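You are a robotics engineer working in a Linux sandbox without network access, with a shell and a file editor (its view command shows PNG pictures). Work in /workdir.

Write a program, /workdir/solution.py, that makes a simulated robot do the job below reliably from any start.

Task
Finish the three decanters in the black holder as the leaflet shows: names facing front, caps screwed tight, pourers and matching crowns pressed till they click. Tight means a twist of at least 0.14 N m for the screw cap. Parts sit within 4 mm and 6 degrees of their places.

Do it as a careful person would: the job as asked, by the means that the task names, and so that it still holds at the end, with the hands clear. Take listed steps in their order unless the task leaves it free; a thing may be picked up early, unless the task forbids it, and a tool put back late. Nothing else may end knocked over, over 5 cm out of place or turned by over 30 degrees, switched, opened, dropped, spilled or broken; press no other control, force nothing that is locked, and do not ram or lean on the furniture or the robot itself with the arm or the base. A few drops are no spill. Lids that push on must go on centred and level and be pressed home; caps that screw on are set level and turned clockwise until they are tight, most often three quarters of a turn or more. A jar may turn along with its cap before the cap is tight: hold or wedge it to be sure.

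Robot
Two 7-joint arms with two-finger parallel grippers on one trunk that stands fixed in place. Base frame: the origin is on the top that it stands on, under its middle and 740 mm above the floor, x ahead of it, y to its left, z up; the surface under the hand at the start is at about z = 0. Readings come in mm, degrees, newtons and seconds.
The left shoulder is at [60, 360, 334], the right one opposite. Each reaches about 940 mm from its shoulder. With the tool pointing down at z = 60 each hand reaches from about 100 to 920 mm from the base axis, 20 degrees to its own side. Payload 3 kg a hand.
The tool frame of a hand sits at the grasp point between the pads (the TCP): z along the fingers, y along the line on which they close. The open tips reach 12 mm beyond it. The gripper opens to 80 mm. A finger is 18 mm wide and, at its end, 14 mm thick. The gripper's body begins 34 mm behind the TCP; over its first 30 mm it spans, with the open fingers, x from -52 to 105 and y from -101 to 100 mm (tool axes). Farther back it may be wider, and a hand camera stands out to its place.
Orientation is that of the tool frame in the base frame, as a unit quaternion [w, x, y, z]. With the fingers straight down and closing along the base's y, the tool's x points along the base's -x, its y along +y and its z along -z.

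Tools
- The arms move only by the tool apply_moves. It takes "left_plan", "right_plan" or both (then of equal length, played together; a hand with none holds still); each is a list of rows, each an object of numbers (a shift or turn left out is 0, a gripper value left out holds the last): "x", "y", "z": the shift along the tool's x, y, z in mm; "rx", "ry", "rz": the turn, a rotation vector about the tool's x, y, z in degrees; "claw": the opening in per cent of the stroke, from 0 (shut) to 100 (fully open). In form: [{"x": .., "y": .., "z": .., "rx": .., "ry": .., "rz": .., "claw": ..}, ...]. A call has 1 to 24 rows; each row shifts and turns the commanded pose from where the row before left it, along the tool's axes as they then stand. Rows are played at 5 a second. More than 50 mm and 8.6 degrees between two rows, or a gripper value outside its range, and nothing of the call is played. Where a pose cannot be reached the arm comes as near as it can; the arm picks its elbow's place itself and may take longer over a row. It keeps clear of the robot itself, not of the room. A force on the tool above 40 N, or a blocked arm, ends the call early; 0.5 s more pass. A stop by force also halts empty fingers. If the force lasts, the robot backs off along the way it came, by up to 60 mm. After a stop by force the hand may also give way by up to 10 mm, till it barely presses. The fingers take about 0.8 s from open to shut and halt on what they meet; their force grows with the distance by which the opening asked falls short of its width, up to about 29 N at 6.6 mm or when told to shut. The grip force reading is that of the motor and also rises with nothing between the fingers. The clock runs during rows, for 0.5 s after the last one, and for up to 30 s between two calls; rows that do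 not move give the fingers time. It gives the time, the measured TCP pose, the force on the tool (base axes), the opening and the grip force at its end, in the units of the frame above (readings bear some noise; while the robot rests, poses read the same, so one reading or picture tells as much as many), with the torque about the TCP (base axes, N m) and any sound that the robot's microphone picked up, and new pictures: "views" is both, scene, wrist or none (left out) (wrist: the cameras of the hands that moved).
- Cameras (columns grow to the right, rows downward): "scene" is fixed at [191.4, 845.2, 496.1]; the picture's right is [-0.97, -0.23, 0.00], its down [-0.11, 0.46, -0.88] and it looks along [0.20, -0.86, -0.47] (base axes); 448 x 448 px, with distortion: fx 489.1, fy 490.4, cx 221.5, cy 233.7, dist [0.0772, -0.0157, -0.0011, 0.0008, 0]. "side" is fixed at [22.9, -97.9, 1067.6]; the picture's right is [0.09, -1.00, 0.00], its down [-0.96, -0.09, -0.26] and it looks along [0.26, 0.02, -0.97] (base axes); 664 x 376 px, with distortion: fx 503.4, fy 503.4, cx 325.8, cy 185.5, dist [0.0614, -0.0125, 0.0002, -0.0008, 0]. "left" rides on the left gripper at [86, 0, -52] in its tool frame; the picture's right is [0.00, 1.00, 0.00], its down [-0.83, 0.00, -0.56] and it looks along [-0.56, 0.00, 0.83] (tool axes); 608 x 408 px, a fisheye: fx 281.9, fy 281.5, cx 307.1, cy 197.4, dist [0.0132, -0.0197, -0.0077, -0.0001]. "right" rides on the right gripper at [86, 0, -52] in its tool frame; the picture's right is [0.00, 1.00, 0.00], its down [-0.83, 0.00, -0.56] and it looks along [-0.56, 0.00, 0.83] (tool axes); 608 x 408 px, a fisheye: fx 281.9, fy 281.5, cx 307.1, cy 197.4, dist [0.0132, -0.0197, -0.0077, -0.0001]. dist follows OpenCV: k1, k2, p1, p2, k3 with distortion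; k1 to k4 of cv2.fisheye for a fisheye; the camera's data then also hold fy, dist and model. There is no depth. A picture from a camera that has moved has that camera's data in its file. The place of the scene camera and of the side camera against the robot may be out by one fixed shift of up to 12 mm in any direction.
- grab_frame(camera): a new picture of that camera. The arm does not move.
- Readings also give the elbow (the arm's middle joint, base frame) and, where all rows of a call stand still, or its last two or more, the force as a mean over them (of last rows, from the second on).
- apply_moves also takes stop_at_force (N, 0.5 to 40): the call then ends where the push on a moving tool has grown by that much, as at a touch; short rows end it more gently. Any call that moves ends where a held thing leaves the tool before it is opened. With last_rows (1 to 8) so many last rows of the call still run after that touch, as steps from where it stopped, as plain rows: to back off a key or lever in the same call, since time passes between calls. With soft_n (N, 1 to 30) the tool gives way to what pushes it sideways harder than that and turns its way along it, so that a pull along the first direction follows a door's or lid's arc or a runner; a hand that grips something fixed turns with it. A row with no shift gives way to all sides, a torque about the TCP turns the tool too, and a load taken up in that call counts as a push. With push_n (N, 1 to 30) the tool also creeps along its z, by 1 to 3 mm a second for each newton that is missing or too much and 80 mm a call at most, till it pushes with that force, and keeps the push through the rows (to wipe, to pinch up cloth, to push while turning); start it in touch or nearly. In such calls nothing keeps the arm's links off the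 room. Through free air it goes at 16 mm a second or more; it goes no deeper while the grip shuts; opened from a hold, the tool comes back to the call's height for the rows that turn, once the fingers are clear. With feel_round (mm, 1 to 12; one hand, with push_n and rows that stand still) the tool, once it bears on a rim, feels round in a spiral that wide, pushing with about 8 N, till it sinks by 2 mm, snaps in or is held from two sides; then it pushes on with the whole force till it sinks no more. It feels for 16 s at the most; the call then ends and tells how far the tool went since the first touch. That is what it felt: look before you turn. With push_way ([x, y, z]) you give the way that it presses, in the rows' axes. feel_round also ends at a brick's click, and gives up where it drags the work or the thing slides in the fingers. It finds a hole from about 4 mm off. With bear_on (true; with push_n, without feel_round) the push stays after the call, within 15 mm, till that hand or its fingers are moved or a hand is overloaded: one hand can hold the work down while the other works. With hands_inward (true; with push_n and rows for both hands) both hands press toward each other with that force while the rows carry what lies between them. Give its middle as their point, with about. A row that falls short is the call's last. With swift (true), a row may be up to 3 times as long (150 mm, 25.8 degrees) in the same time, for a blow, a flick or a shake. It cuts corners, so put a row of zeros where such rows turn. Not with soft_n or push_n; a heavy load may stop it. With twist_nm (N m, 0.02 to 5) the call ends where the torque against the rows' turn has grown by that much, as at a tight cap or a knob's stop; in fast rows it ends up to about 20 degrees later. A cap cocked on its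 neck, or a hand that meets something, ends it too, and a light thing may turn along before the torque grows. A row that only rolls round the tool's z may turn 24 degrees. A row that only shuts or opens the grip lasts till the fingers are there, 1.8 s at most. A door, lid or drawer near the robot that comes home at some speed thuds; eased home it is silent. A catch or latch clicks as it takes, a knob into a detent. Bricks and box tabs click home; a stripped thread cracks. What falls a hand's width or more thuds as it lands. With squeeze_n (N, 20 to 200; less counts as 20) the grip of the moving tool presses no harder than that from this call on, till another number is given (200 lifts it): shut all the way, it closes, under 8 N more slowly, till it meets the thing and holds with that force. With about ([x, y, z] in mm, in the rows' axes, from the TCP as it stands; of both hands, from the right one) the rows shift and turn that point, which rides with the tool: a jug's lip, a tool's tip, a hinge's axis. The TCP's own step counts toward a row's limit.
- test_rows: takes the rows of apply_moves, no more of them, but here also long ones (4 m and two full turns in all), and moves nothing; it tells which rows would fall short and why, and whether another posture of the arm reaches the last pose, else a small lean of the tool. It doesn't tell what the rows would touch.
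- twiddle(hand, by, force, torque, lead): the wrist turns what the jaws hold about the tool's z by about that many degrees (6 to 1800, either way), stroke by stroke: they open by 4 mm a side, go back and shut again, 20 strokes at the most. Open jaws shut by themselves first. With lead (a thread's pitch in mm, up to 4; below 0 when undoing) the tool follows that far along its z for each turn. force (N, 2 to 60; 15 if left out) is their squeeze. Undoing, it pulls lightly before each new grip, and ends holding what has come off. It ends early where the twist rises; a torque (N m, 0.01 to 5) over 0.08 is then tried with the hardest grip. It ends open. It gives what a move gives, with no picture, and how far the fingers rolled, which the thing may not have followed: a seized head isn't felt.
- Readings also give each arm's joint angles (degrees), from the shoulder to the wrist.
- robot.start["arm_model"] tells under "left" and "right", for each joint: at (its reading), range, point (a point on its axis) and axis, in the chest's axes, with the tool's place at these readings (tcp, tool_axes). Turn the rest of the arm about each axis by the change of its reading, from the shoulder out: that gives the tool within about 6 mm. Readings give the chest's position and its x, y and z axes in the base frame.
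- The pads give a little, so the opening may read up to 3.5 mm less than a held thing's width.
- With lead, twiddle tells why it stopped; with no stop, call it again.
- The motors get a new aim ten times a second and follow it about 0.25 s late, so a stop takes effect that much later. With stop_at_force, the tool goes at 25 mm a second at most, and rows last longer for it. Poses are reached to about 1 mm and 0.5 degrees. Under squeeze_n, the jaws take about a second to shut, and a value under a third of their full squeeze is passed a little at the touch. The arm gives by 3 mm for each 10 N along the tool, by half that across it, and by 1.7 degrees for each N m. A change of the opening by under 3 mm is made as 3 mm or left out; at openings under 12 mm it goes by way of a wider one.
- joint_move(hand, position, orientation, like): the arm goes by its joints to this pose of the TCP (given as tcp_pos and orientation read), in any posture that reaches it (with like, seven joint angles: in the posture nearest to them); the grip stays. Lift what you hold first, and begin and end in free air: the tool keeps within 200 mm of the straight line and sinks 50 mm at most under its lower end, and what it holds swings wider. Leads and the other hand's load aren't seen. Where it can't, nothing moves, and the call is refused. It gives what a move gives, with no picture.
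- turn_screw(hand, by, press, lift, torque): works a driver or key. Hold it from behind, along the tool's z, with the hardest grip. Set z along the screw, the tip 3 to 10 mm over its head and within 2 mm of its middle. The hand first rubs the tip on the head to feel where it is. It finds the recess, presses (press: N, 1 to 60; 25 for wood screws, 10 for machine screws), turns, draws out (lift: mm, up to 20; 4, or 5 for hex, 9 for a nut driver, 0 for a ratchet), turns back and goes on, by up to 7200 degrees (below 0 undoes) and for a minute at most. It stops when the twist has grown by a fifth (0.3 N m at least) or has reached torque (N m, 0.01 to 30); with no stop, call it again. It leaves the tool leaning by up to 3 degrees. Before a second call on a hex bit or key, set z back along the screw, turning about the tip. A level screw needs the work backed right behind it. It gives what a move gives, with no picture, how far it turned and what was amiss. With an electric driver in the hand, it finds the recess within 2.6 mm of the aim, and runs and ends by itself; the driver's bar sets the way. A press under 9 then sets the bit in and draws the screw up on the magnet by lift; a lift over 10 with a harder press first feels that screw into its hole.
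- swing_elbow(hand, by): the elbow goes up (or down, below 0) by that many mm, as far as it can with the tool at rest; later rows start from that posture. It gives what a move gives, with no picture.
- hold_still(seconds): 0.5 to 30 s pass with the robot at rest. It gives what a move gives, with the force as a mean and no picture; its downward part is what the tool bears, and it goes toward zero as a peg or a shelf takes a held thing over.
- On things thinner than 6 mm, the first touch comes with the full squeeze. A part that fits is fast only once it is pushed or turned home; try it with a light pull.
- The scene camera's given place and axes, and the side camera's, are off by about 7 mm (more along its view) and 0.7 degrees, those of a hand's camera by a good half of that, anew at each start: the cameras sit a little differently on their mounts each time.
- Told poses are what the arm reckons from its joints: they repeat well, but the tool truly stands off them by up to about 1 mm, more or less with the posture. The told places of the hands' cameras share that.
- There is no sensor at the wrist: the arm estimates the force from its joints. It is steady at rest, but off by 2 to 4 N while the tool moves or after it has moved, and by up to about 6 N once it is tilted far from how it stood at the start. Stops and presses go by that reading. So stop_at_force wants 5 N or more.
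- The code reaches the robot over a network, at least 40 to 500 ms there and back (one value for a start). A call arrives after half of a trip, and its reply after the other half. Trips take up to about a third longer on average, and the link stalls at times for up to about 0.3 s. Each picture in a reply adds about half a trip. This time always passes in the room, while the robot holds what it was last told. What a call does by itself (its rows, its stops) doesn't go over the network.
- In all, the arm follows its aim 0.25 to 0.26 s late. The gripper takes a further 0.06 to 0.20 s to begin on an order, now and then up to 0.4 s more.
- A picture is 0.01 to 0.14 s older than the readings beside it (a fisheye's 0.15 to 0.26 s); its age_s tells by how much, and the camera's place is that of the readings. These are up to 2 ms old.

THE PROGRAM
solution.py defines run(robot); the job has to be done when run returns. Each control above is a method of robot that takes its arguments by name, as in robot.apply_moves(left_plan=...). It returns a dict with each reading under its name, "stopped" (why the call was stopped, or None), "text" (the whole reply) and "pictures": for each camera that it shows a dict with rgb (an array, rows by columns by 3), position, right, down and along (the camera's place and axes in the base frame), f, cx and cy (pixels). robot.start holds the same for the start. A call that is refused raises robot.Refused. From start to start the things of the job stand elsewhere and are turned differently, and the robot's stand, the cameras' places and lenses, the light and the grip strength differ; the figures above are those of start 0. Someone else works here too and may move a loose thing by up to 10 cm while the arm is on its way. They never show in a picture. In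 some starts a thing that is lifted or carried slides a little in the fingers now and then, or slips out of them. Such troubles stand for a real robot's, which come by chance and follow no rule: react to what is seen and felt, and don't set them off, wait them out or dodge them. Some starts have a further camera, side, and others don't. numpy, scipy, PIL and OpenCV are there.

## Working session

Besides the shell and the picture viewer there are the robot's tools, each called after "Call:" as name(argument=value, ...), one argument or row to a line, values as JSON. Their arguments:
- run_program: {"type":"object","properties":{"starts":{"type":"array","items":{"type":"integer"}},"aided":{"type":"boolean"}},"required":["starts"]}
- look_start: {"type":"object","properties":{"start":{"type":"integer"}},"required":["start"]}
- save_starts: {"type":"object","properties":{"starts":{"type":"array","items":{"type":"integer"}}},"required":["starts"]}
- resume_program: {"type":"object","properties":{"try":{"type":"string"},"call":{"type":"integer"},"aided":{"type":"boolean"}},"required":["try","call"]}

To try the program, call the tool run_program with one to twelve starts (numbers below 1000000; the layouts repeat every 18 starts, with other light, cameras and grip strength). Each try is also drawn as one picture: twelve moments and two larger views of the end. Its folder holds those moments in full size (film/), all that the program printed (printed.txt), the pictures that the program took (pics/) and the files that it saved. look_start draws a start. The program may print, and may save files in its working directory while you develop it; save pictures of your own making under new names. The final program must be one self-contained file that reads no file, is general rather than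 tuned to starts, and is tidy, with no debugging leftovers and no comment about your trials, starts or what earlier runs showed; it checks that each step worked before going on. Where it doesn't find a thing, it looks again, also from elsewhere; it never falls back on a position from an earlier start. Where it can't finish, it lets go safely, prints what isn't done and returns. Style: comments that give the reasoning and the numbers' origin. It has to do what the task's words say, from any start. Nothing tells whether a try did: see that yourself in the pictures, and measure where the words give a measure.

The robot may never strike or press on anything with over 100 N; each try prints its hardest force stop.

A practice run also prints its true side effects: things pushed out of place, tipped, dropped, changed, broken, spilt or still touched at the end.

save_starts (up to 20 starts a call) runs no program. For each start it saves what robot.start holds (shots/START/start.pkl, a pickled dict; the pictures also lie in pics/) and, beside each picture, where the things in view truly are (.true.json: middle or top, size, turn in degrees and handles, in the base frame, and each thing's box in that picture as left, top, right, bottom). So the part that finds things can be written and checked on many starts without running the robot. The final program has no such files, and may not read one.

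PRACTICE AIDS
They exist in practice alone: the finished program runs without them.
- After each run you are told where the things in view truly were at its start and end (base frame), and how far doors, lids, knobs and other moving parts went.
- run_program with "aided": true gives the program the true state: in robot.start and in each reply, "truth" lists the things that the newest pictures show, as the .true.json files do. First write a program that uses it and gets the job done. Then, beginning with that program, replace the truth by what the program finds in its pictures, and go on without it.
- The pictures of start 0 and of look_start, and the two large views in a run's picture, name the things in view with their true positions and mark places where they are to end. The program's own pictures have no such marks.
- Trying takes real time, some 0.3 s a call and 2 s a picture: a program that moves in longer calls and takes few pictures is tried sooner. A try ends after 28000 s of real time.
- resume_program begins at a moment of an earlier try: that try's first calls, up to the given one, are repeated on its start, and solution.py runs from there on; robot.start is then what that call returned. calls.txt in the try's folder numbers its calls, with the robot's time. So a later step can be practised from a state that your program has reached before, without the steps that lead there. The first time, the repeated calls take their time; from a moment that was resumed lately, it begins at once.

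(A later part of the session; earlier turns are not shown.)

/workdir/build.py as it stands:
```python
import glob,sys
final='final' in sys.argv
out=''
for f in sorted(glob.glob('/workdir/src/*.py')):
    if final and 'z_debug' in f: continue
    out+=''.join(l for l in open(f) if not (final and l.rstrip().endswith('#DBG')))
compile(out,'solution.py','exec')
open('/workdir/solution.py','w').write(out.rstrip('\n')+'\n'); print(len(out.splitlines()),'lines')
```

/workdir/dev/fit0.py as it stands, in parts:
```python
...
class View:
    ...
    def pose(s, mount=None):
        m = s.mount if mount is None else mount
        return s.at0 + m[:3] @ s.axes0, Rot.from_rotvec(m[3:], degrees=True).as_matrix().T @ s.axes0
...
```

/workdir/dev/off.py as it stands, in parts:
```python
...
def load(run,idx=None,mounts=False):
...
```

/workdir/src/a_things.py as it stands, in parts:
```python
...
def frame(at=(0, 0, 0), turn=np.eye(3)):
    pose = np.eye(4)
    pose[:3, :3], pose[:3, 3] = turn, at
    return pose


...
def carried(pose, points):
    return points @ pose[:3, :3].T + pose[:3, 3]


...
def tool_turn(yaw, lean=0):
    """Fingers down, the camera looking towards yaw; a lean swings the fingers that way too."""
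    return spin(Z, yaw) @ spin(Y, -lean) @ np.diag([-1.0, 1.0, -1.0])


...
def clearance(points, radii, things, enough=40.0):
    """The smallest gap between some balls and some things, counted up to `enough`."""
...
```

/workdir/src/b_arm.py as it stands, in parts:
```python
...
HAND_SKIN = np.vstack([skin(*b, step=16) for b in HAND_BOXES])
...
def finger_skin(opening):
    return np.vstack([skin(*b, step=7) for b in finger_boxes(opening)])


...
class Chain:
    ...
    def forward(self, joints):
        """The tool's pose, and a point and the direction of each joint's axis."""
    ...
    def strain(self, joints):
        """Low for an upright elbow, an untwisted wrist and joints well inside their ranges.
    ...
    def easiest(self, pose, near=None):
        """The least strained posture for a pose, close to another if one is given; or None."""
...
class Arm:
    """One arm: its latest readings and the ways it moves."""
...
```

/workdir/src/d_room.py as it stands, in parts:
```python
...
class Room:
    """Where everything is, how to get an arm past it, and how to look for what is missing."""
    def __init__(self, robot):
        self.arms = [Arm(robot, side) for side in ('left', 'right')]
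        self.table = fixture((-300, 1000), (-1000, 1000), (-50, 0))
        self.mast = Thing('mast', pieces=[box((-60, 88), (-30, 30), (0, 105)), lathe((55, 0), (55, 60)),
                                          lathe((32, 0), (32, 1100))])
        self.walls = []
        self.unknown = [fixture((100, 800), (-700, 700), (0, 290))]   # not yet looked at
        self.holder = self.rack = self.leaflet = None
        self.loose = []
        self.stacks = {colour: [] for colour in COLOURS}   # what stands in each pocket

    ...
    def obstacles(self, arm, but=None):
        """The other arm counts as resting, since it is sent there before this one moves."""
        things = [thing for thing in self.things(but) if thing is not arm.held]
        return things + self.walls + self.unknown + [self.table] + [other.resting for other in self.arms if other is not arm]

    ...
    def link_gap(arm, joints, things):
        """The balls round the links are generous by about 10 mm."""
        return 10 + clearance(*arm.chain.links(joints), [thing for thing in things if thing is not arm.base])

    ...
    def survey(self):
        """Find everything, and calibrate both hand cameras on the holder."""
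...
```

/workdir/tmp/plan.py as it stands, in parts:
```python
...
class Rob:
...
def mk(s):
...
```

Call:
run_program(
  starts=[4,0,9],
  aided=true,
)

```text
start 4: the program crashed; ended at 2 s after 2 calls; force stops 0; side effects: none; picture: runs/015_start4/film.png
truly, at the start (base frame, mm): red decanter middle [476.0, 349.0, 68.0], turned -70.0 degrees; neck collar middle [496.0, 271.0, 6.0], turned -127.0 degrees; blue decanter middle [385.0, 235.0, 68.0], turned 3.0 degrees; neck collar middle [452.0, 179.0, 6.0], turned -171.0 degrees; green decanter middle [312.0, 347.0, 68.0], turned -39.0 degrees; neck collar middle [379.0, 69.0, 6.0], turned -177.0 degrees; pourer middle [245.0, -215.0, 15.0], turned -90.0 degrees; screw cap middle [337.0, -167.0, 18.0], turned -97.0 degrees; red crown middle [442.0, -261.0, 24.0], turned -85.0 degrees; pourer middle [245.0, -270.0, 15.0], turned -90.0 degrees; screw cap middle [376.0, -292.0, 18.0], turned -95.0 degrees; blue crown middle [445.0, -353.0, 24.0], turned -79.0 degrees; pourer middle [245.0, -325.0, 15.0], turned -90.0 degrees; screw cap middle [367.0, -373.0, 18.0], turned -96.0 degrees; green crown middle [475.0, -148.0, 24.0], turned 168.0 degrees; decanter leaflet middle [620.0, 8.0, 133.0], turned -89.0 degrees
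truly, at the end (base frame, mm): red decanter middle [476.0, 349.0, 68.0], turned -70.0 degrees; neck collar middle [496.0, 271.0, 6.0], turned -127.0 degrees; blue decanter middle [385.0, 235.0, 68.0], turned 3.0 degrees; neck collar middle [452.0, 179.0, 6.0], turned -171.0 degrees; green decanter middle [312.0, 347.0, 68.0], turned -39.0 degrees; neck collar middle [379.0, 69.0, 6.0], turned -177.0 degrees; pourer middle [245.0, -215.0, 15.0], turned -90.0 degrees; screw cap middle [337.0, -167.0, 18.0], turned -97.0 degrees; red crown middle [442.0, -261.0, 24.0], turned -85.0 degrees; pourer middle [245.0, -270.0, 15.0], turned -90.0 degrees; screw cap middle [376.0, -292.0, 18.0], turned -95.0 degrees; blue crown middle [445.0, -353.0, 24.0], turned -79.0 degrees; pourer middle [245.0, -325.0, 15.0], turned -90.0 degrees; screw cap middle [367.0, -373.0, 18.0], turned -96.0 degrees; green crown middle [475.0, -148.0, 24.0], turned 168.0 degrees; decanter leaflet middle [620.0, 8.0, 133.0], turned -89.0 degrees
Traceback (most recent call last):
  File "solution.py", line 1227, in run
    undone = job.finish()
  File "solution.py", line 1210, in finish
    self.room.survey()
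    ~~~~~~~~~~~~~~~~^^
  File "solution.py", line 859, in survey
    self.holder = self.find_fixture('holder', 'black', views, 15, (-42, 42, 184), (-70, 70, 212), range(-90, 90, 3))
                  ~~~~~~~~~~~~~~~~~^^^^^^^^^^^^^^^^^^^^^^^^^^^^^^^^^^^^^^^^^^^^^^^^^^^^^^^^^^^^^^^^^^^^^^^^^^^^^^^^^
  File "solution.py", line 844, in find_fixture
    pose, match = find_slab(views, colour, height, inner, outer, yaws)
                  ~~~~~~~~~^^^^^^^^^^^^^^^^^^^^^^^^^^^^^^^^^^^^^^^^^^^
  File "solution.py", line 602, in find_slab
    share = (votes / counts).astype(np.float32)
            ^^^^^^^^^^^^^^^^^^^^^^^
AttributeError: 'float' object has no attribute 'astype'

start 0: the program crashed; ended at 3 s after 2 calls; force stops 0; side effects: none; picture: runs/015_start0/film.png
truly, at the start (base frame, mm): red decanter middle [372.0, 328.0, 68.0], turned -131.0 degrees; neck collar middle [374.0, 415.0, 6.0], turned 127.0 degrees; blue decanter middle [176.0, 243.0, 68.0], turned -12.0 degrees; neck collar middle [391.0, 21.0, 6.0], turned 74.0 degrees; green decanter middle [405.0, 116.0, 68.0], turned -102.0 degrees; neck collar middle [360.0, -102.0, 6.0], turned -38.0 degrees; pourer middle [245.0, -315.0, 15.0], turned -90.0 degrees; screw cap middle [369.0, -262.0, 18.0], turned -91.0 degrees; red crown middle [522.0, -319.0, 24.0], turned 18.0 degrees; pourer middle [245.0, -370.0, 15.0], turned -90.0 degrees; screw cap middle [353.0, -362.0, 18.0], turned -117.0 degrees; blue crown middle [430.0, -475.0, 24.0], turned -102.0 degrees; pourer middle [245.0, -425.0, 15.0], turned -90.0 degrees; screw cap middle [364.0, -455.0, 18.0], turned 25.0 degrees; green crown middle [470.0, -256.0, 24.0], turned -91.0 degrees; decanter leaflet middle [550.0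, 49.0, 133.0], turned -89.0 degrees
truly, at the end (base frame, mm): red decanter middle [372.0, 328.0, 68.0], turned -131.0 degrees; neck collar middle [374.0, 415.0, 6.0], turned 127.0 degrees; blue decanter middle [176.0, 243.0, 68.0], turned -12.0 degrees; neck collar middle [391.0, 21.0, 6.0], turned 74.0 degrees; green decanter middle [405.0, 116.0, 68.0], turned -102.0 degrees; neck collar middle [360.0, -102.0, 6.0], turned -38.0 degrees; pourer middle [245.0, -315.0, 15.0], turned -90.0 degrees; screw cap middle [369.0, -262.0, 18.0], turned -91.0 degrees; red crown middle [522.0, -319.0, 24.0], turned 18.0 degrees; pourer middle [245.0, -370.0, 15.0], turned -90.0 degrees; screw cap middle [353.0, -362.0, 18.0], turned -117.0 degrees; blue crown middle [430.0, -475.0, 24.0], turned -102.0 degrees; pourer middle [245.0, -425.0, 15.0], turned -90.0 degrees; screw cap middle [364.0, -455.0, 18.0], turned 25.0 degrees; green crown middle [470.0, -256.0, 24.0], turned -91.0 degrees; decanter leaflet middle [550.0, 49.0, 133.0], turned -89.0 degrees
Traceback (most recent call last):
  File "solution.py", line 1227, in run
    undone = job.finish()
  File "solution.py", line 1210, in finish
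    self.room.survey()
    ~~~~~~~~~~~~~~~~^^
  File "solution.py", line 859, in survey
    self.holder = self.find_fixture('holder', 'black', views, 15, (-42, 42, 184), (-70, 70, 212), range(-90, 90, 3))
                  ~~~~~~~~~~~~~~~~~^^^^^^^^^^^^^^^^^^^^^^^^^^^^^^^^^^^^^^^^^^^^^^^^^^^^^^^^^^^^^^^^^^^^^^^^^^^^^^^^^
  File "solution.py", line 844, in find_fixture
    pose, match = find_slab(views, colour, height, inner, outer, yaws)
                  ~~~~~~~~~^^^^^^^^^^^^^^^^^^^^^^^^^^^^^^^^^^^^^^^^^^^
  File "solution.py", line 602, in find_slab
    share = (votes / counts).astype(np.float32)
            ^^^^^^^^^^^^^^^^^^^^^^^
AttributeError: 'float' object has no attribute 'astype'

start 9: the program crashed; ended at 2 s after 2 calls; force stops 0; side effects: none; picture: runs/015_start9/film.png
truly, at the start (base frame, mm): red decanter middle [472.0, 418.0, 68.0], turned -88.0 degrees; neck collar middle [54.0, 151.0, 6.0], turned 153.0 degrees; blue decanter middle [226.0, 334.0, 68.0], turned 176.0 degrees; neck collar middle [199.0, -54.0, 6.0], turned 36.0 degrees; green decanter middle [307.0, 311.0, 68.0], turned -127.0 degrees; neck collar middle [437.0, 76.0, 6.0], turned 104.0 degrees; pourer middle [245.0, -215.0, 15.0], turned -90.0 degrees; screw cap middle [427.0, -156.0, 18.0], turned -56.0 degrees; red crown middle [480.0, -245.0, 24.0], turned -85.0 degrees; pourer middle [245.0, -270.0, 15.0], turned -90.0 degrees; screw cap middle [417.0, -299.0, 18.0], turned -120.0 degrees; blue crown middle [471.0, -382.0, 24.0], turned -54.0 degrees; pourer middle [245.0, -325.0, 15.0], turned -90.0 degrees; screw cap middle [350.0, -261.0, 18.0], turned -54.0 degrees; green crown middle [427.0, -38.0, 24.0], turned -81.0 degrees; decanter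 leaflet middle [628.0, 167.0, 133.0], turned -89.0 degrees
truly, at the end (base frame, mm): red decanter middle [472.0, 418.0, 68.0], turned -88.0 degrees; neck collar middle [54.0, 151.0, 6.0], turned 153.0 degrees; blue decanter middle [226.0, 334.0, 68.0], turned 176.0 degrees; neck collar middle [199.0, -54.0, 6.0], turned 36.0 degrees; green decanter middle [307.0, 311.0, 68.0], turned -127.0 degrees; neck collar middle [437.0, 76.0, 6.0], turned 104.0 degrees; pourer middle [245.0, -215.0, 15.0], turned -90.0 degrees; screw cap middle [427.0, -156.0, 18.0], turned -56.0 degrees; red crown middle [480.0, -245.0, 24.0], turned -85.0 degrees; pourer middle [245.0, -270.0, 15.0], turned -90.0 degrees; screw cap middle [417.0, -299.0, 18.0], turned -120.0 degrees; blue crown middle [471.0, -382.0, 24.0], turned -54.0 degrees; pourer middle [245.0, -325.0, 15.0], turned -90.0 degrees; screw cap middle [350.0, -261.0, 18.0], turned -54.0 degrees; green crown middle [427.0, -38.0, 24.0], turned -81.0 degrees; decanter leaflet middle [628.0, 167.0, 133.0], turned -89.0 degrees
Traceback (most recent call last):
  File "solution.py", line 1227, in run
    undone = job.finish()
  File "solution.py", line 1210, in finish
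    self.room.survey()
    ~~~~~~~~~~~~~~~~^^
  File "solution.py", line 859, in survey
    self.holder = self.find_fixture('holder', 'black', views, 15, (-42, 42, 184), (-70, 70, 212), range(-90, 90, 3))
                  ~~~~~~~~~~~~~~~~~^^^^^^^^^^^^^^^^^^^^^^^^^^^^^^^^^^^^^^^^^^^^^^^^^^^^^^^^^^^^^^^^^^^^^^^^^^^^^^^^^
  File "solution.py", line 844, in find_fixture
    pose, match = find_slab(views, colour, height, inner, outer, yaws)
                  ~~~~~~~~~^^^^^^^^^^^^^^^^^^^^^^^^^^^^^^^^^^^^^^^^^^^
  File "solution.py", line 602, in find_slab
    share = (votes / counts).astype(np.float32)
            ^^^^^^^^^^^^^^^^^^^^^^^
AttributeError: 'float' object has no attribute 'astype'
```

```bash
cd /workdir && wc -l src/* && sed -i 's/fixture((100, 800), (-700, 700)/fixture((160, 800), (-700, 700)/' src/d_room.py && cat > tmp/p4.py <<'E'
__name__='x'
exec(open('tmp/plan.py').read())
def swing(self,q): self.joints=q; self.pose=self.aim=self.chain.forward(q)[0]; LOG.append((self.side[0],*self.pose[:3,3].round().astype(int).tolist())); return True
def glide(self,goal,**k): self.joints=self.chain.easiest(goal,self.joints); self.pose=self.aim=goal; return True
Arm.swing=swing; Arm.glide=glide; Arm.look=lambda self: LOG.append('LOOK') or 1
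class Done(Exception): pass
def fit(*a,**k): raise Done
for s in range(18):
    LOG=[]; _,R0=mk(s); r=Rob(); r.start=pickle.load(open(f'shots/{s}/start.pkl','rb')); R=Room(r)
    R.find_fixture=lambda kind,*a: getattr(R0,kind)
    try: R.survey()
    except Done: pass
    except Setback as e: print(e)
    print(s,LOG.count('LOOK'),len(LOG), LOG if s==0 else '')
E
python3 tmp/p4.py
```

```text
  184 src/a_things.py
  219 src/b_arm.py
  295 src/c_vision.py
  222 src/d_room.py
  308 src/e_job.py
   41 src/z_debug.py
 1269 total
0 12 31 [('r', 440, -360, 784), ('l', 571, 199, 436), ('l', 400, 330, 410), 'LOOK', ('l', 330, 170, 410), 'LOOK', ('l', 440, 360, 784), ('r', 400, -330, 410), 'LOOK', ('r', 330, -170, 410), 'LOOK', ('r', 341, -102, 308), ('r', 310, -40, 230), 'LOOK', ('r', 310, -40, 230), 'LOOK', ('r', 310, -40, 230), 'LOOK', ('r', 310, -40, 230), 'LOOK', ('r', 493, -151, 506), ('r', 440, -360, 784), ('l', 507, 112, 514), ('l', 310, -40, 230), 'LOOK', ('l', 310, -40, 230), 'LOOK', ('l', 310, -40, 230), 'LOOK', ('l', 310, -40, 230), 'LOOK']
1 12 30 
2 12 31 
3 12 30 
4 12 30 
5 12 32 
6 12 31 
7 10 28 
8 12 31 
9 12 30 
10 12 31 
11 12 31 
12 10 28 
13 12 31 
14 12 30 
15 12 31 
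16 12 30 
17 12 30 
```

```bash
cd /workdir && cat > tmp/p5.py <<'E'
__name__='x'
exec(open('tmp/plan.py').read())
r=Rob(); r.start=pickle.load(open(f'shots/7/start.pkl','rb')); R=Room(r); L=R.arms[0]
for p in ((330,0,410),(400,330,410),(549,-108,410)):
    pose=frame(p,tool_turn(0,0)); q=L.chain.easiest(pose); print(q.round(),L.chain.strain(q))
    for t in R.obstacles(L): print('  ',t.kind,round(R.link_gap(L,q,[t])),round(clearance(carried(pose,np.vstack([HAND_SKIN,finger_skin(80)])),0,[t])),end='')
    print()
E
python3 tmp/p5.py
```

```text
[ 53. -20.  -0. 128.  -0.  72.  53.] [9.43194132e-06]
   mast 50 40   base 50 40   base 50 40   fixture 8 40   fixture 50 40   arm 50 40
[  5. -40.   0. 144.   0.  76.   5.] [8.99845599e-08]
   mast 50 40   base 50 40   base 50 40   fixture 36 40   fixture 50 40   arm 50 40
[44. 22. -0. 76.  0. 81. 44.] [2.74760763e-08]
   mast 50 40   base 50 40   base 50 40   fixture 13 40   fixture 50 40   arm 50 40
```

```bash
cd /workdir && sed -i 's/fixture((160, 800), (-700, 700), (0, 290))/fixture((220, 800), (-700, 700), (0, 290))/; s/fixture((160, 800), (-700, 700), (0, 140))/fixture((100, 800), (-700, 700), (0, 140))/' src/d_room.py && python3 tmp/p4.py | cut -c1-10 | tr '\n' ' ' && python3 build.py
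```

```text
0 14 35 [( 1 14 34  2 14 35  3 14 34  4 14 34  5 14 35  6 14 35  7 14 35  8 14 35  9 14 34  10 14 35  11 14 35  12 14 36  13 14 35  14 14 34  15 14 34  16 14 34  17 14 34  1269 lines
```

Call:
run_program(
  starts=[4,0],
  aided=true,
)

```text
start 4: the program ran to its end; ended at 912 s after 521 calls; force stops 0; side effects: crown red is still touched; picture: runs/016_start4/film.png
truly, at the start (base frame, mm): red decanter middle [476.0, 349.0, 68.0], turned -70.0 degrees; neck collar middle [496.0, 271.0, 6.0], turned -127.0 degrees; blue decanter middle [385.0, 235.0, 68.0], turned 3.0 degrees; neck collar middle [452.0, 179.0, 6.0], turned -171.0 degrees; green decanter middle [312.0, 347.0, 68.0], turned -39.0 degrees; neck collar middle [379.0, 69.0, 6.0], turned -177.0 degrees; pourer middle [245.0, -215.0, 15.0], turned -90.0 degrees; screw cap middle [337.0, -167.0, 18.0], turned -97.0 degrees; red crown middle [442.0, -261.0, 24.0], turned -85.0 degrees; pourer middle [245.0, -270.0, 15.0], turned -90.0 degrees; screw cap middle [376.0, -292.0, 18.0], turned -95.0 degrees; blue crown middle [445.0, -353.0, 24.0], turned -79.0 degrees; pourer middle [245.0, -325.0, 15.0], turned -90.0 degrees; screw cap middle [367.0, -373.0, 18.0], turned -96.0 degrees; green crown middle [475.0, -148.0, 24.0], turned 168.0 degrees; decanter leaflet middle [620.0, 8.0, 133.0], turned -89.0 degrees
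truly, at the end (base frame, mm): red decanter middle [295.0, 170.0, 76.0], turned 91.0 degrees; neck collar middle [295.0, -49.0, 120.0], turned 175.0 degrees; blue decanter middle [295.0, 60.0, 76.0], turned 91.0 degrees; neck collar middle [296.0, 60.0, 120.0], turned -50.0 degrees; green decanter middle [295.0, -50.0, 76.0], turned -89.0 degrees; neck collar middle [294.0, 170.0, 120.0], turned 92.0 degrees; pourer middle [295.0, -50.0, 145.0], turned -149.0 degrees; screw cap middle [295.0, -50.0, 145.0], turned 24.0 degrees; red crown middle [296.0, 170.0, 224.0], turned 4.0 degrees; pourer middle [295.0, 60.0, 145.0], turned 62.0 degrees; screw cap middle [295.0, 60.0, 145.0], turned -3.0 degrees; blue crown middle [295.0, 60.0, 150.0], turned 71.0 degrees; pourer middle [295.0, 170.0, 145.0], turned -149.0 degrees; screw cap middle [295.0, 170.0, 145.0], turned 25.0 degrees; green crown middle [295.0, -50.0, 150.0], turned 79.0 degrees; decanter leaflet middle [620.0, 8.0, 133.0], turned -89.0 degrees
red crown: the red crown stopped 36 mm short of its place
red crown: the red crown stopped 36 mm short of its place
red crown: the red crown stopped 35 mm short of its place
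red crown: the red crown stopped 36 mm short of its place
red crown: the red crown stopped 36 mm short of its place
red crown: the red crown stopped 36 mm short of its place
not done: red crown

start 0: the program ran to its end; ended at 417 s after 274 calls; force stops 0; side effects: none; picture: runs/016_start0/film.png
truly, at the start (base frame, mm): red decanter middle [372.0, 328.0, 68.0], turned -131.0 degrees; neck collar middle [374.0, 415.0, 6.0], turned 127.0 degrees; blue decanter middle [176.0, 243.0, 68.0], turned -12.0 degrees; neck collar middle [391.0, 21.0, 6.0], turned 74.0 degrees; green decanter middle [405.0, 116.0, 68.0], turned -102.0 degrees; neck collar middle [360.0, -102.0, 6.0], turned -38.0 degrees; pourer middle [245.0, -315.0, 15.0], turned -90.0 degrees; screw cap middle [369.0, -262.0, 18.0], turned -91.0 degrees; red crown middle [522.0, -319.0, 24.0], turned 18.0 degrees; pourer middle [245.0, -370.0, 15.0], turned -90.0 degrees; screw cap middle [353.0, -362.0, 18.0], turned -117.0 degrees; blue crown middle [430.0, -475.0, 24.0], turned -102.0 degrees; pourer middle [245.0, -425.0, 15.0], turned -90.0 degrees; screw cap middle [364.0, -455.0, 18.0], turned 25.0 degrees; green crown middle [470.0, -256.0, 24.0], turned -91.0 degrees; decanter leaflet middle [550.0, 49.0, 133.0], turned -89.0 degrees
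truly, at the end (base frame, mm): red decanter middle [295.0, 70.0, 76.0], turned 90.0 degrees; neck collar middle [295.0, -150.0, 120.0], turned 7.0 degrees; blue decanter middle [295.0, -40.0, 76.0], turned 91.0 degrees; neck collar middle [296.0, -40.0, 120.0], turned -46.0 degrees; green decanter middle [295.0, -150.0, 76.0], turned 91.0 degrees; neck collar middle [295.0, 71.0, 120.0], turned -128.0 degrees; pourer middle [245.0, -315.0, 15.0], turned -90.0 degrees; screw cap middle [369.0, -262.0, 18.0], turned -91.0 degrees; red crown middle [522.0, -319.0, 24.0], turned 18.0 degrees; pourer middle [245.0, -370.0, 15.0], turned -90.0 degrees; screw cap middle [347.0, -364.0, 18.0], turned -116.0 degrees; blue crown middle [430.0, -475.0, 24.0], turned -102.0 degrees; pourer middle [245.0, -425.0, 15.0], turned -90.0 degrees; screw cap middle [364.0, -455.0, 18.0], turned 25.0 degrees; green crown middle [470.0, -256.0, 24.0], turned -91.0 degrees
green decanter: something has been moved near the green decanter
blue decanter: the blue decanter stopped 16 mm short of its place
blue collar: something has been moved near the collar
green pourer: the hand met something on its way down
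green pourer: the hand met something on its way down
green pourer: the hand met something on its way down
green pourer: the hand met something on its way down
green pourer: the fingers closed on 31.8 mm, which is not the pourer
green pourer: the fingers closed on 31.8 mm, which is not the pourer
not done: green pourer
```

```bash
cd /workdir && grep -v '^   \.' runs/016_start4/log.txt | cut -c1-220; tail -1 runs/016_start4/log.txt; grep real runs/016_start4/log.txt | tail -1
```

```text
found red decanter 0.78 | at [475.8, 348.1, 68.0] yaw 19.6 true [476.0, 349.0, 68.0] yaw -70.0 tilt 0
found blue decanter 0.77 | at [385.2, 234.5, 68.0] yaw 93.1 true [385.0, 235.0, 68.0] yaw 3.0 tilt 0
found green decanter 0.67 | at [312.1, 346.4, 68.0] yaw 51.6 true [312.0, 347.0, 68.0] yaw -39.0 tilt 0
found red crown 1.00 | at [442.3, -261.6, 23.5] true [442.0, -261.0, 24.0] yaw -85.0 tilt 0
found blue crown 0.93 | at [445.3, -353.9, 23.5] true [445.0, -353.0, 24.0] yaw -79.0 tilt 0
found green crown 0.90 | at [475.1, -148.6, 23.5] true [475.0, -148.0, 24.0] yaw 168.0 tilt 0
found cap 1.00 | at [338.1, -168.3, 17.5] true [337.0, -167.0, 18.0] yaw -97.0 tilt 0
found collar 1.00 | at [380.1, 69.1, 6.0] true [379.0, 69.0, 6.0] yaw -177.0 tilt 0
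found collar 1.00 | at [452.5, 178.2, 6.0] true [452.0, 179.0, 6.0] yaw -171.0 tilt 0
found collar 1.00 | at [496.7, 270.4, 6.0] true [496.0, 271.0, 6.0] yaw -127.0 tilt 0
found cap 0.96 | at [367.8, -374.2, 17.5] true [367.0, -373.0, 18.0] yaw -96.0 tilt 0
found cap 0.95 | at [376.5, -293.0, 17.5] true [376.0, -292.0, 18.0] yaw -95.0 tilt 0
pick green decanter right yaw 115 lean -5 (0.53, 40, 32, [73, 53, -3, 67, -2, 63, -43]) | at [312.1, 346.4, 68.0] yaw 51.6 true [312.0, 347.0, 68.0] yaw -39.0 tilt 0
refit by [-0.   1.1] | at [312.0, 347.5, 68.0] yaw 50.4 true [312.0, 347.0, 68.0] yaw -39.0 tilt 0
came down: off [-0.43  0.43  0.76]
hold n 100 [-11.46  -1.02 125.27] change [-1.32 -0.98  0.18] [-0.   0.2  0.4] like 0.7542372881355932 | at [296.9, -51.5, 122.2] yaw -0.1 true [296.0, -52.0, 123.0] yaw -89.0 tilt 0
came down: off [-0.36 -0.46  0.01]
touched at 8.3 home 8 heard  | at [296.1, -51.2, 76.3] yaw -0.3 true [295.0, -52.0, 77.0] yaw -90.0 tilt 1
mounted green decanter like 0.9363636363636364 | at [295.6, -51.5, 76.0] yaw -0.8 true [295.0, -51.0, 76.0] yaw -90.0 tilt 0
pick blue decanter right yaw 20 lean 0 (0.0, 40, 50, [61, 37, 0, 97, 0, 46, 41]) | at [385.2, 234.5, 68.0] yaw 93.1 true [385.0, 235.0, 68.0] yaw 3.0 tilt 0
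refit by [2.1 0.2] | at [387.3, 234.7, 68.0] yaw 91.1 true [385.0, 235.0, 68.0] yaw 3.0 tilt 0
came down: off [ 0.49 -0.01 -0.6 ]
hold n 83 [  1.15  -1.23 124.95] change [ 1.18 -1.15  0.75] [ 0.3  0.  -4.6] like 0.8818897637795275 | at [296.9, 58.8, 122.9] yaw -175.2 true [297.0, 57.0, 124.0] yaw 93.0 tilt 0
came down: off [ 0.2  -0.01  0.64]
touched at 7.7 home 8 heard  | at [296.1, 60.0, 75.7] yaw -179.8 true [296.0, 59.0, 77.0] yaw 89.0 tilt 1
mounted blue decanter like 0.9935064935064934 | at [296.3, 59.5, 76.0] yaw -1.6 true [295.0, 60.0, 76.0] yaw 89.0 tilt 0
pick red decanter right yaw 245 lean -15 (0.98, 40, 50, [58, 58, 1, 63, 0, 44, -186]) | at [475.8, 348.1, 68.0] yaw 19.6 true [476.0, 349.0, 68.0] yaw -70.0 tilt 0
refit by [1.3 0.2] | at [477.0, 348.3, 68.0] yaw 21.3 true [476.0, 349.0, 68.0] yaw -70.0 tilt 0
came down: off [-0.04  0.68 -0.02]
hold n 95 [-35.18  -0.95 121.73] change [-1.77 -1.37  0.34] [-0.2  0.5  1.3] like 0.8168316831683167 | at [298.5, 171.4, 122.1] yaw 178.8 true [296.0, 171.0, 123.0] yaw 89.0 tilt 0
came down: off [-0.31 -0.15  0.03]
touched at 7.2 home 8 heard  | at [296.0, 171.1, 75.2] yaw -179.9 true [294.0, 170.0, 76.0] yaw 90.0 tilt 0
mounted red decanter like 0.9134615384615384 | at [296.1, 171.8, 76.0] yaw -2.4 true [294.0, 171.0, 76.0] yaw 90.0 tilt 0
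pick collar left yaw 330 lean 10 (0.83, 22, 50, [2, 26, 8, 149, 0, -5, -21]) | at [496.7, 270.4, 6.0] true [496.0, 271.0, 6.0] yaw -127.0 tilt 0
refit by [0.4 0. ] | at [497.2, 270.4, 6.0] true [496.0, 271.0, 6.0] yaw -127.0 tilt 0
came down: off [-0.06 -0.44 -0.68]
hold n 65 [2.470e+00 1.000e-02 1.432e+01] change [-0.35  0.   -0.21] [ 0.  -0.1  0. ] like 0.975 | at [295.4, -52.1, 175.0] true [296.0, -51.0, 175.0] yaw 173.0 tilt 0
seat n 135 moved [-0.67  0.22] | at [294.9, -51.3, 76.0] yaw -0.2 true [295.0, -51.0, 76.0] yaw -90.0 tilt 0
came down: off [ 0.1  -0.07 -0.33]
touched at 114.0 home 114 heard  | at [295.7, -51.8, 120.0] true [296.0, -51.0, 120.0] yaw 173.0 tilt 0
mounted collar like 0.64 | at [294.9, -51.3, 120.0] true [296.0, -51.0, 120.0] yaw 173.0 tilt 0
pick collar right yaw 330 lean 5 (1.8, 10, 25, [59, 48, -5, 98, -2, 35, 88]) | at [452.5, 178.2, 6.0] true [452.0, 179.0, 6.0] yaw -171.0 tilt 0
refit by [ 1.  -0.4] | at [453.5, 177.8, 6.0] true [452.0, 179.0, 6.0] yaw -171.0 tilt 0
came down: off [-0.18 -0.07 -0.14]
hold n 38 [ 2.360e+00 -1.000e-02  1.434e+01] change [ 1.35 -0.   -0.22] [-0.  -0.1 -0. ] like 1.0 | at [296.7, 57.9, 174.1] true [297.0, 58.0, 174.0] yaw -51.0 tilt 0
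seat n 158 moved [-0.37  0.22] | at [296.0, 59.7, 76.0] yaw -1.3 true [295.0, 60.0, 76.0] yaw 89.0 tilt 0
came down: off [-0.45 -0.01  0.31]
touched at 114.0 home 114 heard  | at [296.2, 60.4, 120.0] true [296.0, 60.0, 120.0] yaw -51.0 tilt 0
mounted collar like 1.0 | at [296.0, 59.7, 120.0] true [296.0, 60.0, 120.0] yaw -51.0 tilt 0
pick collar right yaw 180 lean 10 (1.83, 13, 44, [41, 34, 10, 123, 4, 29, -134]) | at [380.1, 69.1, 6.0] true [379.0, 69.0, 6.0] yaw -177.0 tilt 0
refit by [-0.5  0. ] | at [379.6, 69.1, 6.0] true [379.0, 69.0, 6.0] yaw -177.0 tilt 0
came down: off [ 0.1  -0.02  0.52]
hold n 40 [ 3.32  0.   14.46] change [ 0.24 -0.   -0.74] [ 0. -0.  0.] like 1.0 | at [296.5, 171.2, 175.2] true [297.0, 172.0, 174.0] yaw 93.0 tilt 0
seat n 159 moved [-0.59 -1.51] | at [295.5, 170.3, 76.0] yaw 0.2 true [294.0, 171.0, 76.0] yaw 90.0 tilt 0
came down: off [0.05 0.65 0.09]
touched at 114.8 home 114 heard  | at [295.6, 171.4, 120.8] true [296.0, 172.0, 120.0] yaw 93.0 tilt 0
mounted collar like 1.0 | at [295.5, 170.3, 120.0] true [296.0, 172.0, 120.0] yaw 93.0 tilt 0
pick pourer left yaw 315 lean 0 (0.31, 28, 47, [72, 38, 0, 113, 0, 29, 27]) | at [246.0, -216.2, 15.5] true [245.0, -215.0, 15.0] yaw -90.0 tilt 0
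refit by [-0.3  0.3] | at [245.7, -215.9, 15.5] true [245.0, -215.0, 15.0] yaw -90.0 tilt 0
came down: off [ 0.14  0.34 -0.2 ]
seat n 80 moved [0.19 0.55] | at [295.1, -50.7, 76.0] yaw -2.1 true [295.0, -51.0, 76.0] yaw -90.0 tilt 0
came down: off [-1.03  0.49 -0.5 ]
touched at 133.5 home 132 heard  | at [294.4, -51.2, 147.0] true [295.0, -50.0, 147.0] yaw -150.0 tilt 0
mounted pourer like 1.0 | at [295.1, -50.7, 145.5] true [295.0, -49.0, 145.0] yaw -150.0 tilt 0
pick pourer left yaw 115 lean -5 (0.43, 27, 31, [74, 43, -1, 104, 0, 28, -171]) | at [245.9, -271.2, 15.5] true [245.0, -270.0, 15.0] yaw -90.0 tilt 0
refit by [-1.   1.2] | at [244.9, -270.0, 15.5] true [245.0, -270.0, 15.0] yaw -90.0 tilt 0
came down: off [-0.   -0.39 -0.14]
seat n 91 moved [-0.02  0.32] | at [296.0, 60.0, 76.0] yaw -1.3 true [295.0, 60.0, 76.0] yaw 89.0 tilt 0
came down: off [0.89 0.03 0.1 ]
touched at 133.0 home 132 heard  | at [296.6, 59.7, 146.5] true [297.0, 60.0, 147.0] yaw 60.0 tilt 0
mounted pourer like 0.6153846153846154 | at [296.0, 60.0, 145.5] true [295.0, 60.0, 145.0] yaw 60.0 tilt 0
pick pourer left yaw 340 lean -20 (2.48, 33, 46, [64, 61, 12, 68, 6, 65, 47]) | at [245.8, -326.2, 15.5] true [245.0, -325.0, 15.0] yaw -90.0 tilt 0
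refit by [ 0.4 -0. ] | at [246.2, -326.2, 15.5] true [245.0, -325.0, 15.0] yaw -90.0 tilt 0
came down: off [ 0.19  0.13 -0.45]
seat n 70 moved [-1.55  0.85] | at [293.9, 171.1, 76.0] yaw 0.1 true [295.0, 171.0, 76.0] yaw 90.0 tilt 0
came down: off [-0.45  0.39  0.1 ]
touched at 132.7 home 132 heard  | at [294.5, 170.3, 146.2] true [294.0, 172.0, 147.0] yaw -150.0 tilt 0
mounted pourer like 0.6153846153846154 | at [293.9, 171.1, 145.5] true [294.0, 171.0, 145.0] yaw -150.0 tilt 0
pick cap left yaw 145 lean 0 (0.01, 25, 39, [62, 37, 0, 115, 0, 28, -153]) | at [338.1, -168.3, 17.5] true [337.0, -167.0, 18.0] yaw -97.0 tilt 0
refit by [-1.7  0.9] | at [336.4, -167.4, 17.5] true [337.0, -167.0, 18.0] yaw -97.0 tilt 0
came down: off [0.15 0.52 0.2 ]
hold n 78 [5.300e-01 2.000e-02 2.687e+01] change [ 0.24  0.   -1.33] [-0.  -0.1  0. ] like 1.0 | at [295.5, -50.7, 201.5] true [295.0, -51.0, 201.0] yaw 22.0 tilt 0
seat n 81 moved [0.55 0.96] | at [295.6, -49.8, 76.0] yaw -1.3 true [295.0, -49.0, 76.0] yaw -90.0 tilt 0
came down: off [ 0.45 -0.32  0.13]
touched at 134.6 home 128 heard  | at [296.1, -49.8, 152.1] true [296.0, -50.0, 151.0] yaw 22.0 tilt 0
screwed, sunk 7.2
mounted cap like 0.6538461538461539 | at [295.6, -49.8, 145.5] true [295.0, -50.0, 145.0] yaw 24.0 tilt 0
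pick cap left yaw 170 lean -5 (0.2, 26, 50, [68, 54, -4, 83, -1, 40, -123]) | at [376.5, -293.0, 17.5] true [376.0, -292.0, 18.0] yaw -95.0 tilt 0
refit by [-1.6  0.2] | at [375.0, -292.7, 17.5] true [376.0, -292.0, 18.0] yaw -95.0 tilt 0
came down: off [-0.15  0.03  0.16]
hold n 33 [-3.01  0.04 28.43] change [-0.58 -0.   -0.37] [-0.  -0.1  0. ] like 0.9125 | at [295.6, 59.5, 200.3] true [296.0, 61.0, 201.0] yaw -5.0 tilt 0
seat n 89 moved [ 0.48 -0.62] | at [296.4, 59.4, 76.0] yaw -0.9 true [295.0, 60.0, 76.0] yaw 89.0 tilt 0
came down: off [-0.01  0.27  0.51]
touched at 133.6 home 128 heard  | at [295.9, 59.7, 151.1] true [296.0, 61.0, 151.0] yaw -5.0 tilt 0
screwed, sunk 5.5
mounted cap like 0.7272727272727273 | at [296.4, 59.4, 145.5] true [295.0, 60.0, 145.0] yaw -3.0 tilt 0
pick cap left yaw 145 lean -15 (2.49, 21, 34, [74, 64, -8, 67, -3, 37, -142]) | at [367.8, -374.2, 17.5] true [367.0, -373.0, 18.0] yaw -96.0 tilt 0
refit by [-1.1  1. ] | at [366.7, -373.2, 17.5] true [367.0, -373.0, 18.0] yaw -96.0 tilt 0
came down: off [-0.42  0.13  0.08]
hold n 31 [-8.21  0.08 28.29] change [-0.71 -0.   -0.76] [ 0.  0. -0.] like 0.7654320987654322 | at [293.5, 170.8, 201.0] true [294.0, 171.0, 201.0] yaw 24.0 tilt 0
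seat n 84 moved [ 1.42 -0.46] | at [295.3, 170.7, 76.0] yaw 0.3 true [294.0, 171.0, 76.0] yaw 90.0 tilt 0
came down: off [ 0.6  -0.26  0.65]
touched at 133.8 home 128 heard  | at [295.5, 169.7, 151.3] true [296.0, 170.0, 151.0] yaw 24.0 tilt 0
screwed, sunk 5.5
mounted cap like 0.7236842105263157 | at [295.3, 170.7, 145.5] true [295.0, 170.0, 145.0] yaw 25.0 tilt 0
pick green crown left yaw 0 lean 10 (1.09, 13, 33, [61, 43, -10, 106, -3, 26, 57]) | at [475.1, -148.6, 23.5] true [475.0, -148.0, 24.0] yaw 168.0 tilt 0
refit by [0.2 0.1] | at [475.3, -148.5, 23.5] true [475.0, -148.0, 24.0] yaw 168.0 tilt 0
came down: off [0.31 0.43 0.22]
hold n 66 [ 5.81  0.08 35.75] change [-0.6   0.    0.73] [ 0. -0.  0.] like 0.9655172413793103 | at [295.9, -50.9, 209.8] true [296.0, -50.0, 211.0] yaw 78.0 tilt 0
seat n 75 moved [-0.63 -0.22] | at [295.0, -50.0, 76.0] yaw -1.1 true [295.0, -50.0, 76.0] yaw -89.0 tilt 0
came down: off [-0.09 -0.07  0.19]
touched at 126.6 home 126 heard  | at [295.4, -50.4, 150.1] true [295.0, -49.0, 151.0] yaw 78.0 tilt 0
mounted green crown like 0.793103448275862 | at [295.0, -50.0, 149.5] true [295.0, -50.0, 150.0] yaw 79.0 tilt 0
pick blue crown right yaw 335 lean -5 (0.45, 24, 50, [-5, 17, 5, 154, 2, 14, 23]) | at [445.3, -353.9, 23.5] true [445.0, -353.0, 24.0] yaw -79.0 tilt 0
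refit by [ 0.4 -0.3] | at [445.7, -354.2, 23.5] true [445.0, -353.0, 24.0] yaw -79.0 tilt 0
came down: off [ 0.84 -0.18 -0.24]
hold n 52 [-0.67 -0.12 35.13] change [ 1.39 -0.    0.78] [ 0. -0. -0.] like 0.9428571428571428 | at [296.9, 58.0, 210.1] true [297.0, 58.0, 211.0] yaw 71.0 tilt 0
seat n 59 moved [-0.48  0.06] | at [296.0, 59.5, 76.0] yaw 1.1 true [295.0, 60.0, 76.0] yaw 91.0 tilt 0
came down: off [-0.12 -0.   -0.25]
touched at 125.7 home 126 heard snap | at [295.9, 59.7, 149.2] true [296.0, 60.0, 150.0] yaw 71.0 tilt 0
mounted blue crown like 0.8 | at [296.0, 59.5, 149.5] true [295.0, 60.0, 150.0] yaw 71.0 tilt 0
pick red crown right yaw 15 lean -5 (0.08, 39, 50, [15, 17, 0, 152, 0, 16, 0]) | at [442.3, -261.6, 23.5] true [442.0, -261.0, 24.0] yaw -85.0 tilt 0
refit by [0.2 0.1] | at [442.5, -261.5, 23.5] true [442.0, -261.0, 24.0] yaw -85.0 tilt 0
came down: off [0.2  0.93 0.36]
hold n 43 [-1.37  0.15 34.28] change [ 1.36 -0.   -0.61] [ 0.  0. -0.] like 0.9607843137254902 | at [296.1, 169.8, 211.9] true [296.0, 170.0, 211.0] yaw 4.0 tilt 0
seat n 81 moved [ 1.01 -0.92] | at [296.3, 169.7, 76.0] yaw 1.0 true [295.0, 170.0, 76.0] yaw 91.0 tilt 0
came down: off [-0.15  0.08  0.82]
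touched at 161.7 home 126 heard  | at [296.6, 170.2, 185.2] true [296.0, 171.0, 185.0] yaw 4.0 tilt 0
SETBACK red crown: the red crown stopped 36 mm short of its place
hold n 36 [-1.13  0.15 34.04] change [ 0.23 -0.   -0.24] [ 0.   0.1 -0. ] like 0.9607843137254902 | at [295.9, 169.4, 211.3] true [296.0, 170.0, 210.0] yaw 4.0 tilt 0
seat n 81 moved [0.05 0.18] | at [296.4, 169.9, 76.0] yaw 1.5 true [295.0, 170.0, 76.0] yaw 91.0 tilt 0
came down: off [ 0.42 -0.35  0.19]
touched at 161.8 home 126 heard  | at [296.1, 169.8, 185.3] true [296.0, 171.0, 184.0] yaw 4.0 tilt 0
SETBACK red crown: the red crown stopped 36 mm short of its place
hold n 49 [-1.5   0.15 34.28] change [-0.37  0.    0.23] [ 0.  0. -0.] like 0.9607843137254903 | at [296.2, 170.0, 210.2] true [296.0, 171.0, 210.0] yaw 4.0 tilt 0
seat n 82 moved [-0.07 -0.1 ] | at [296.3, 169.8, 76.0] yaw 1.1 true [295.0, 170.0, 76.0] yaw 91.0 tilt 0
came down: off [ 0.07 -0.22 -0.69]
touched at 161.2 home 126 heard  | at [296.1, 169.9, 184.7] true [296.0, 171.0, 184.0] yaw 4.0 tilt 0
SETBACK red crown: the red crown stopped 35 mm short of its place
hold n 47 [-1.47  0.15 34.26] change [ 0.03 -0.   -0.01] [ 0.  0. -0.] like 0.9607843137254902 | at [296.3, 169.9, 210.6] true [296.0, 171.0, 210.0] yaw 4.0 tilt 0
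seat n 85 moved [0.04 0.27] | at [296.4, 170.1, 76.0] yaw 1.4 true [295.0, 170.0, 76.0] yaw 91.0 tilt 0
came down: off [-0.1   0.74  0.23]
touched at 161.7 home 126 heard  | at [295.8, 171.0, 185.2] true [296.0, 172.0, 185.0] yaw 4.0 tilt 0
SETBACK red crown: the red crown stopped 36 mm short of its place
hold n 36 [-0.92  0.15 33.89] change [ 0.55 -0.   -0.38] [ 0.   0.1 -0. ] like 0.9603960396039604 | at [295.9, 169.6, 210.9] true [296.0, 171.0, 210.0] yaw 4.0 tilt 1
seat n 85 moved [ 0.   -0.05] | at [296.4, 170.0, 76.0] yaw 1.5 true [295.0, 170.0, 76.0] yaw 91.0 tilt 0
came down: off [-0.03  0.24  0.05]
touched at 162.2 home 126 heard  | at [296.3, 170.2, 185.7] true [296.0, 171.0, 185.0] yaw 4.0 tilt 1
SETBACK red crown: the red crown stopped 36 mm short of its place
hold n 44 [-1.23  0.15 34.2 ] change [-0.3   0.    0.31] [ 0.  0. -0.] like 0.9603960396039604 | at [296.6, 170.6, 210.7] true [296.0, 171.0, 210.0] yaw 4.0 tilt 0
seat n 81 moved [ 0.25 -0.17] | at [296.6, 169.9, 76.0] yaw 1.7 true [295.0, 170.0, 76.0] yaw 91.0 tilt 0
came down: off [-0.38 -0.89 -0.29]
touched at 161.5 home 126 heard  | at [296.6, 170.2, 185.0] true [296.0, 171.0, 184.0] yaw 4.0 tilt 0
SETBACK red crown: the red crown stopped 36 mm short of its place
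   . #521 912 r apply 4x{x:0.8,z:-10.0}  at [295.9, 170.7, 235.7] j [68, 14, -1, 115, -3, 55, -36] F [-0.8, 1.3, -0.6] w 40.6  
   . view 80 real 1039 s
```

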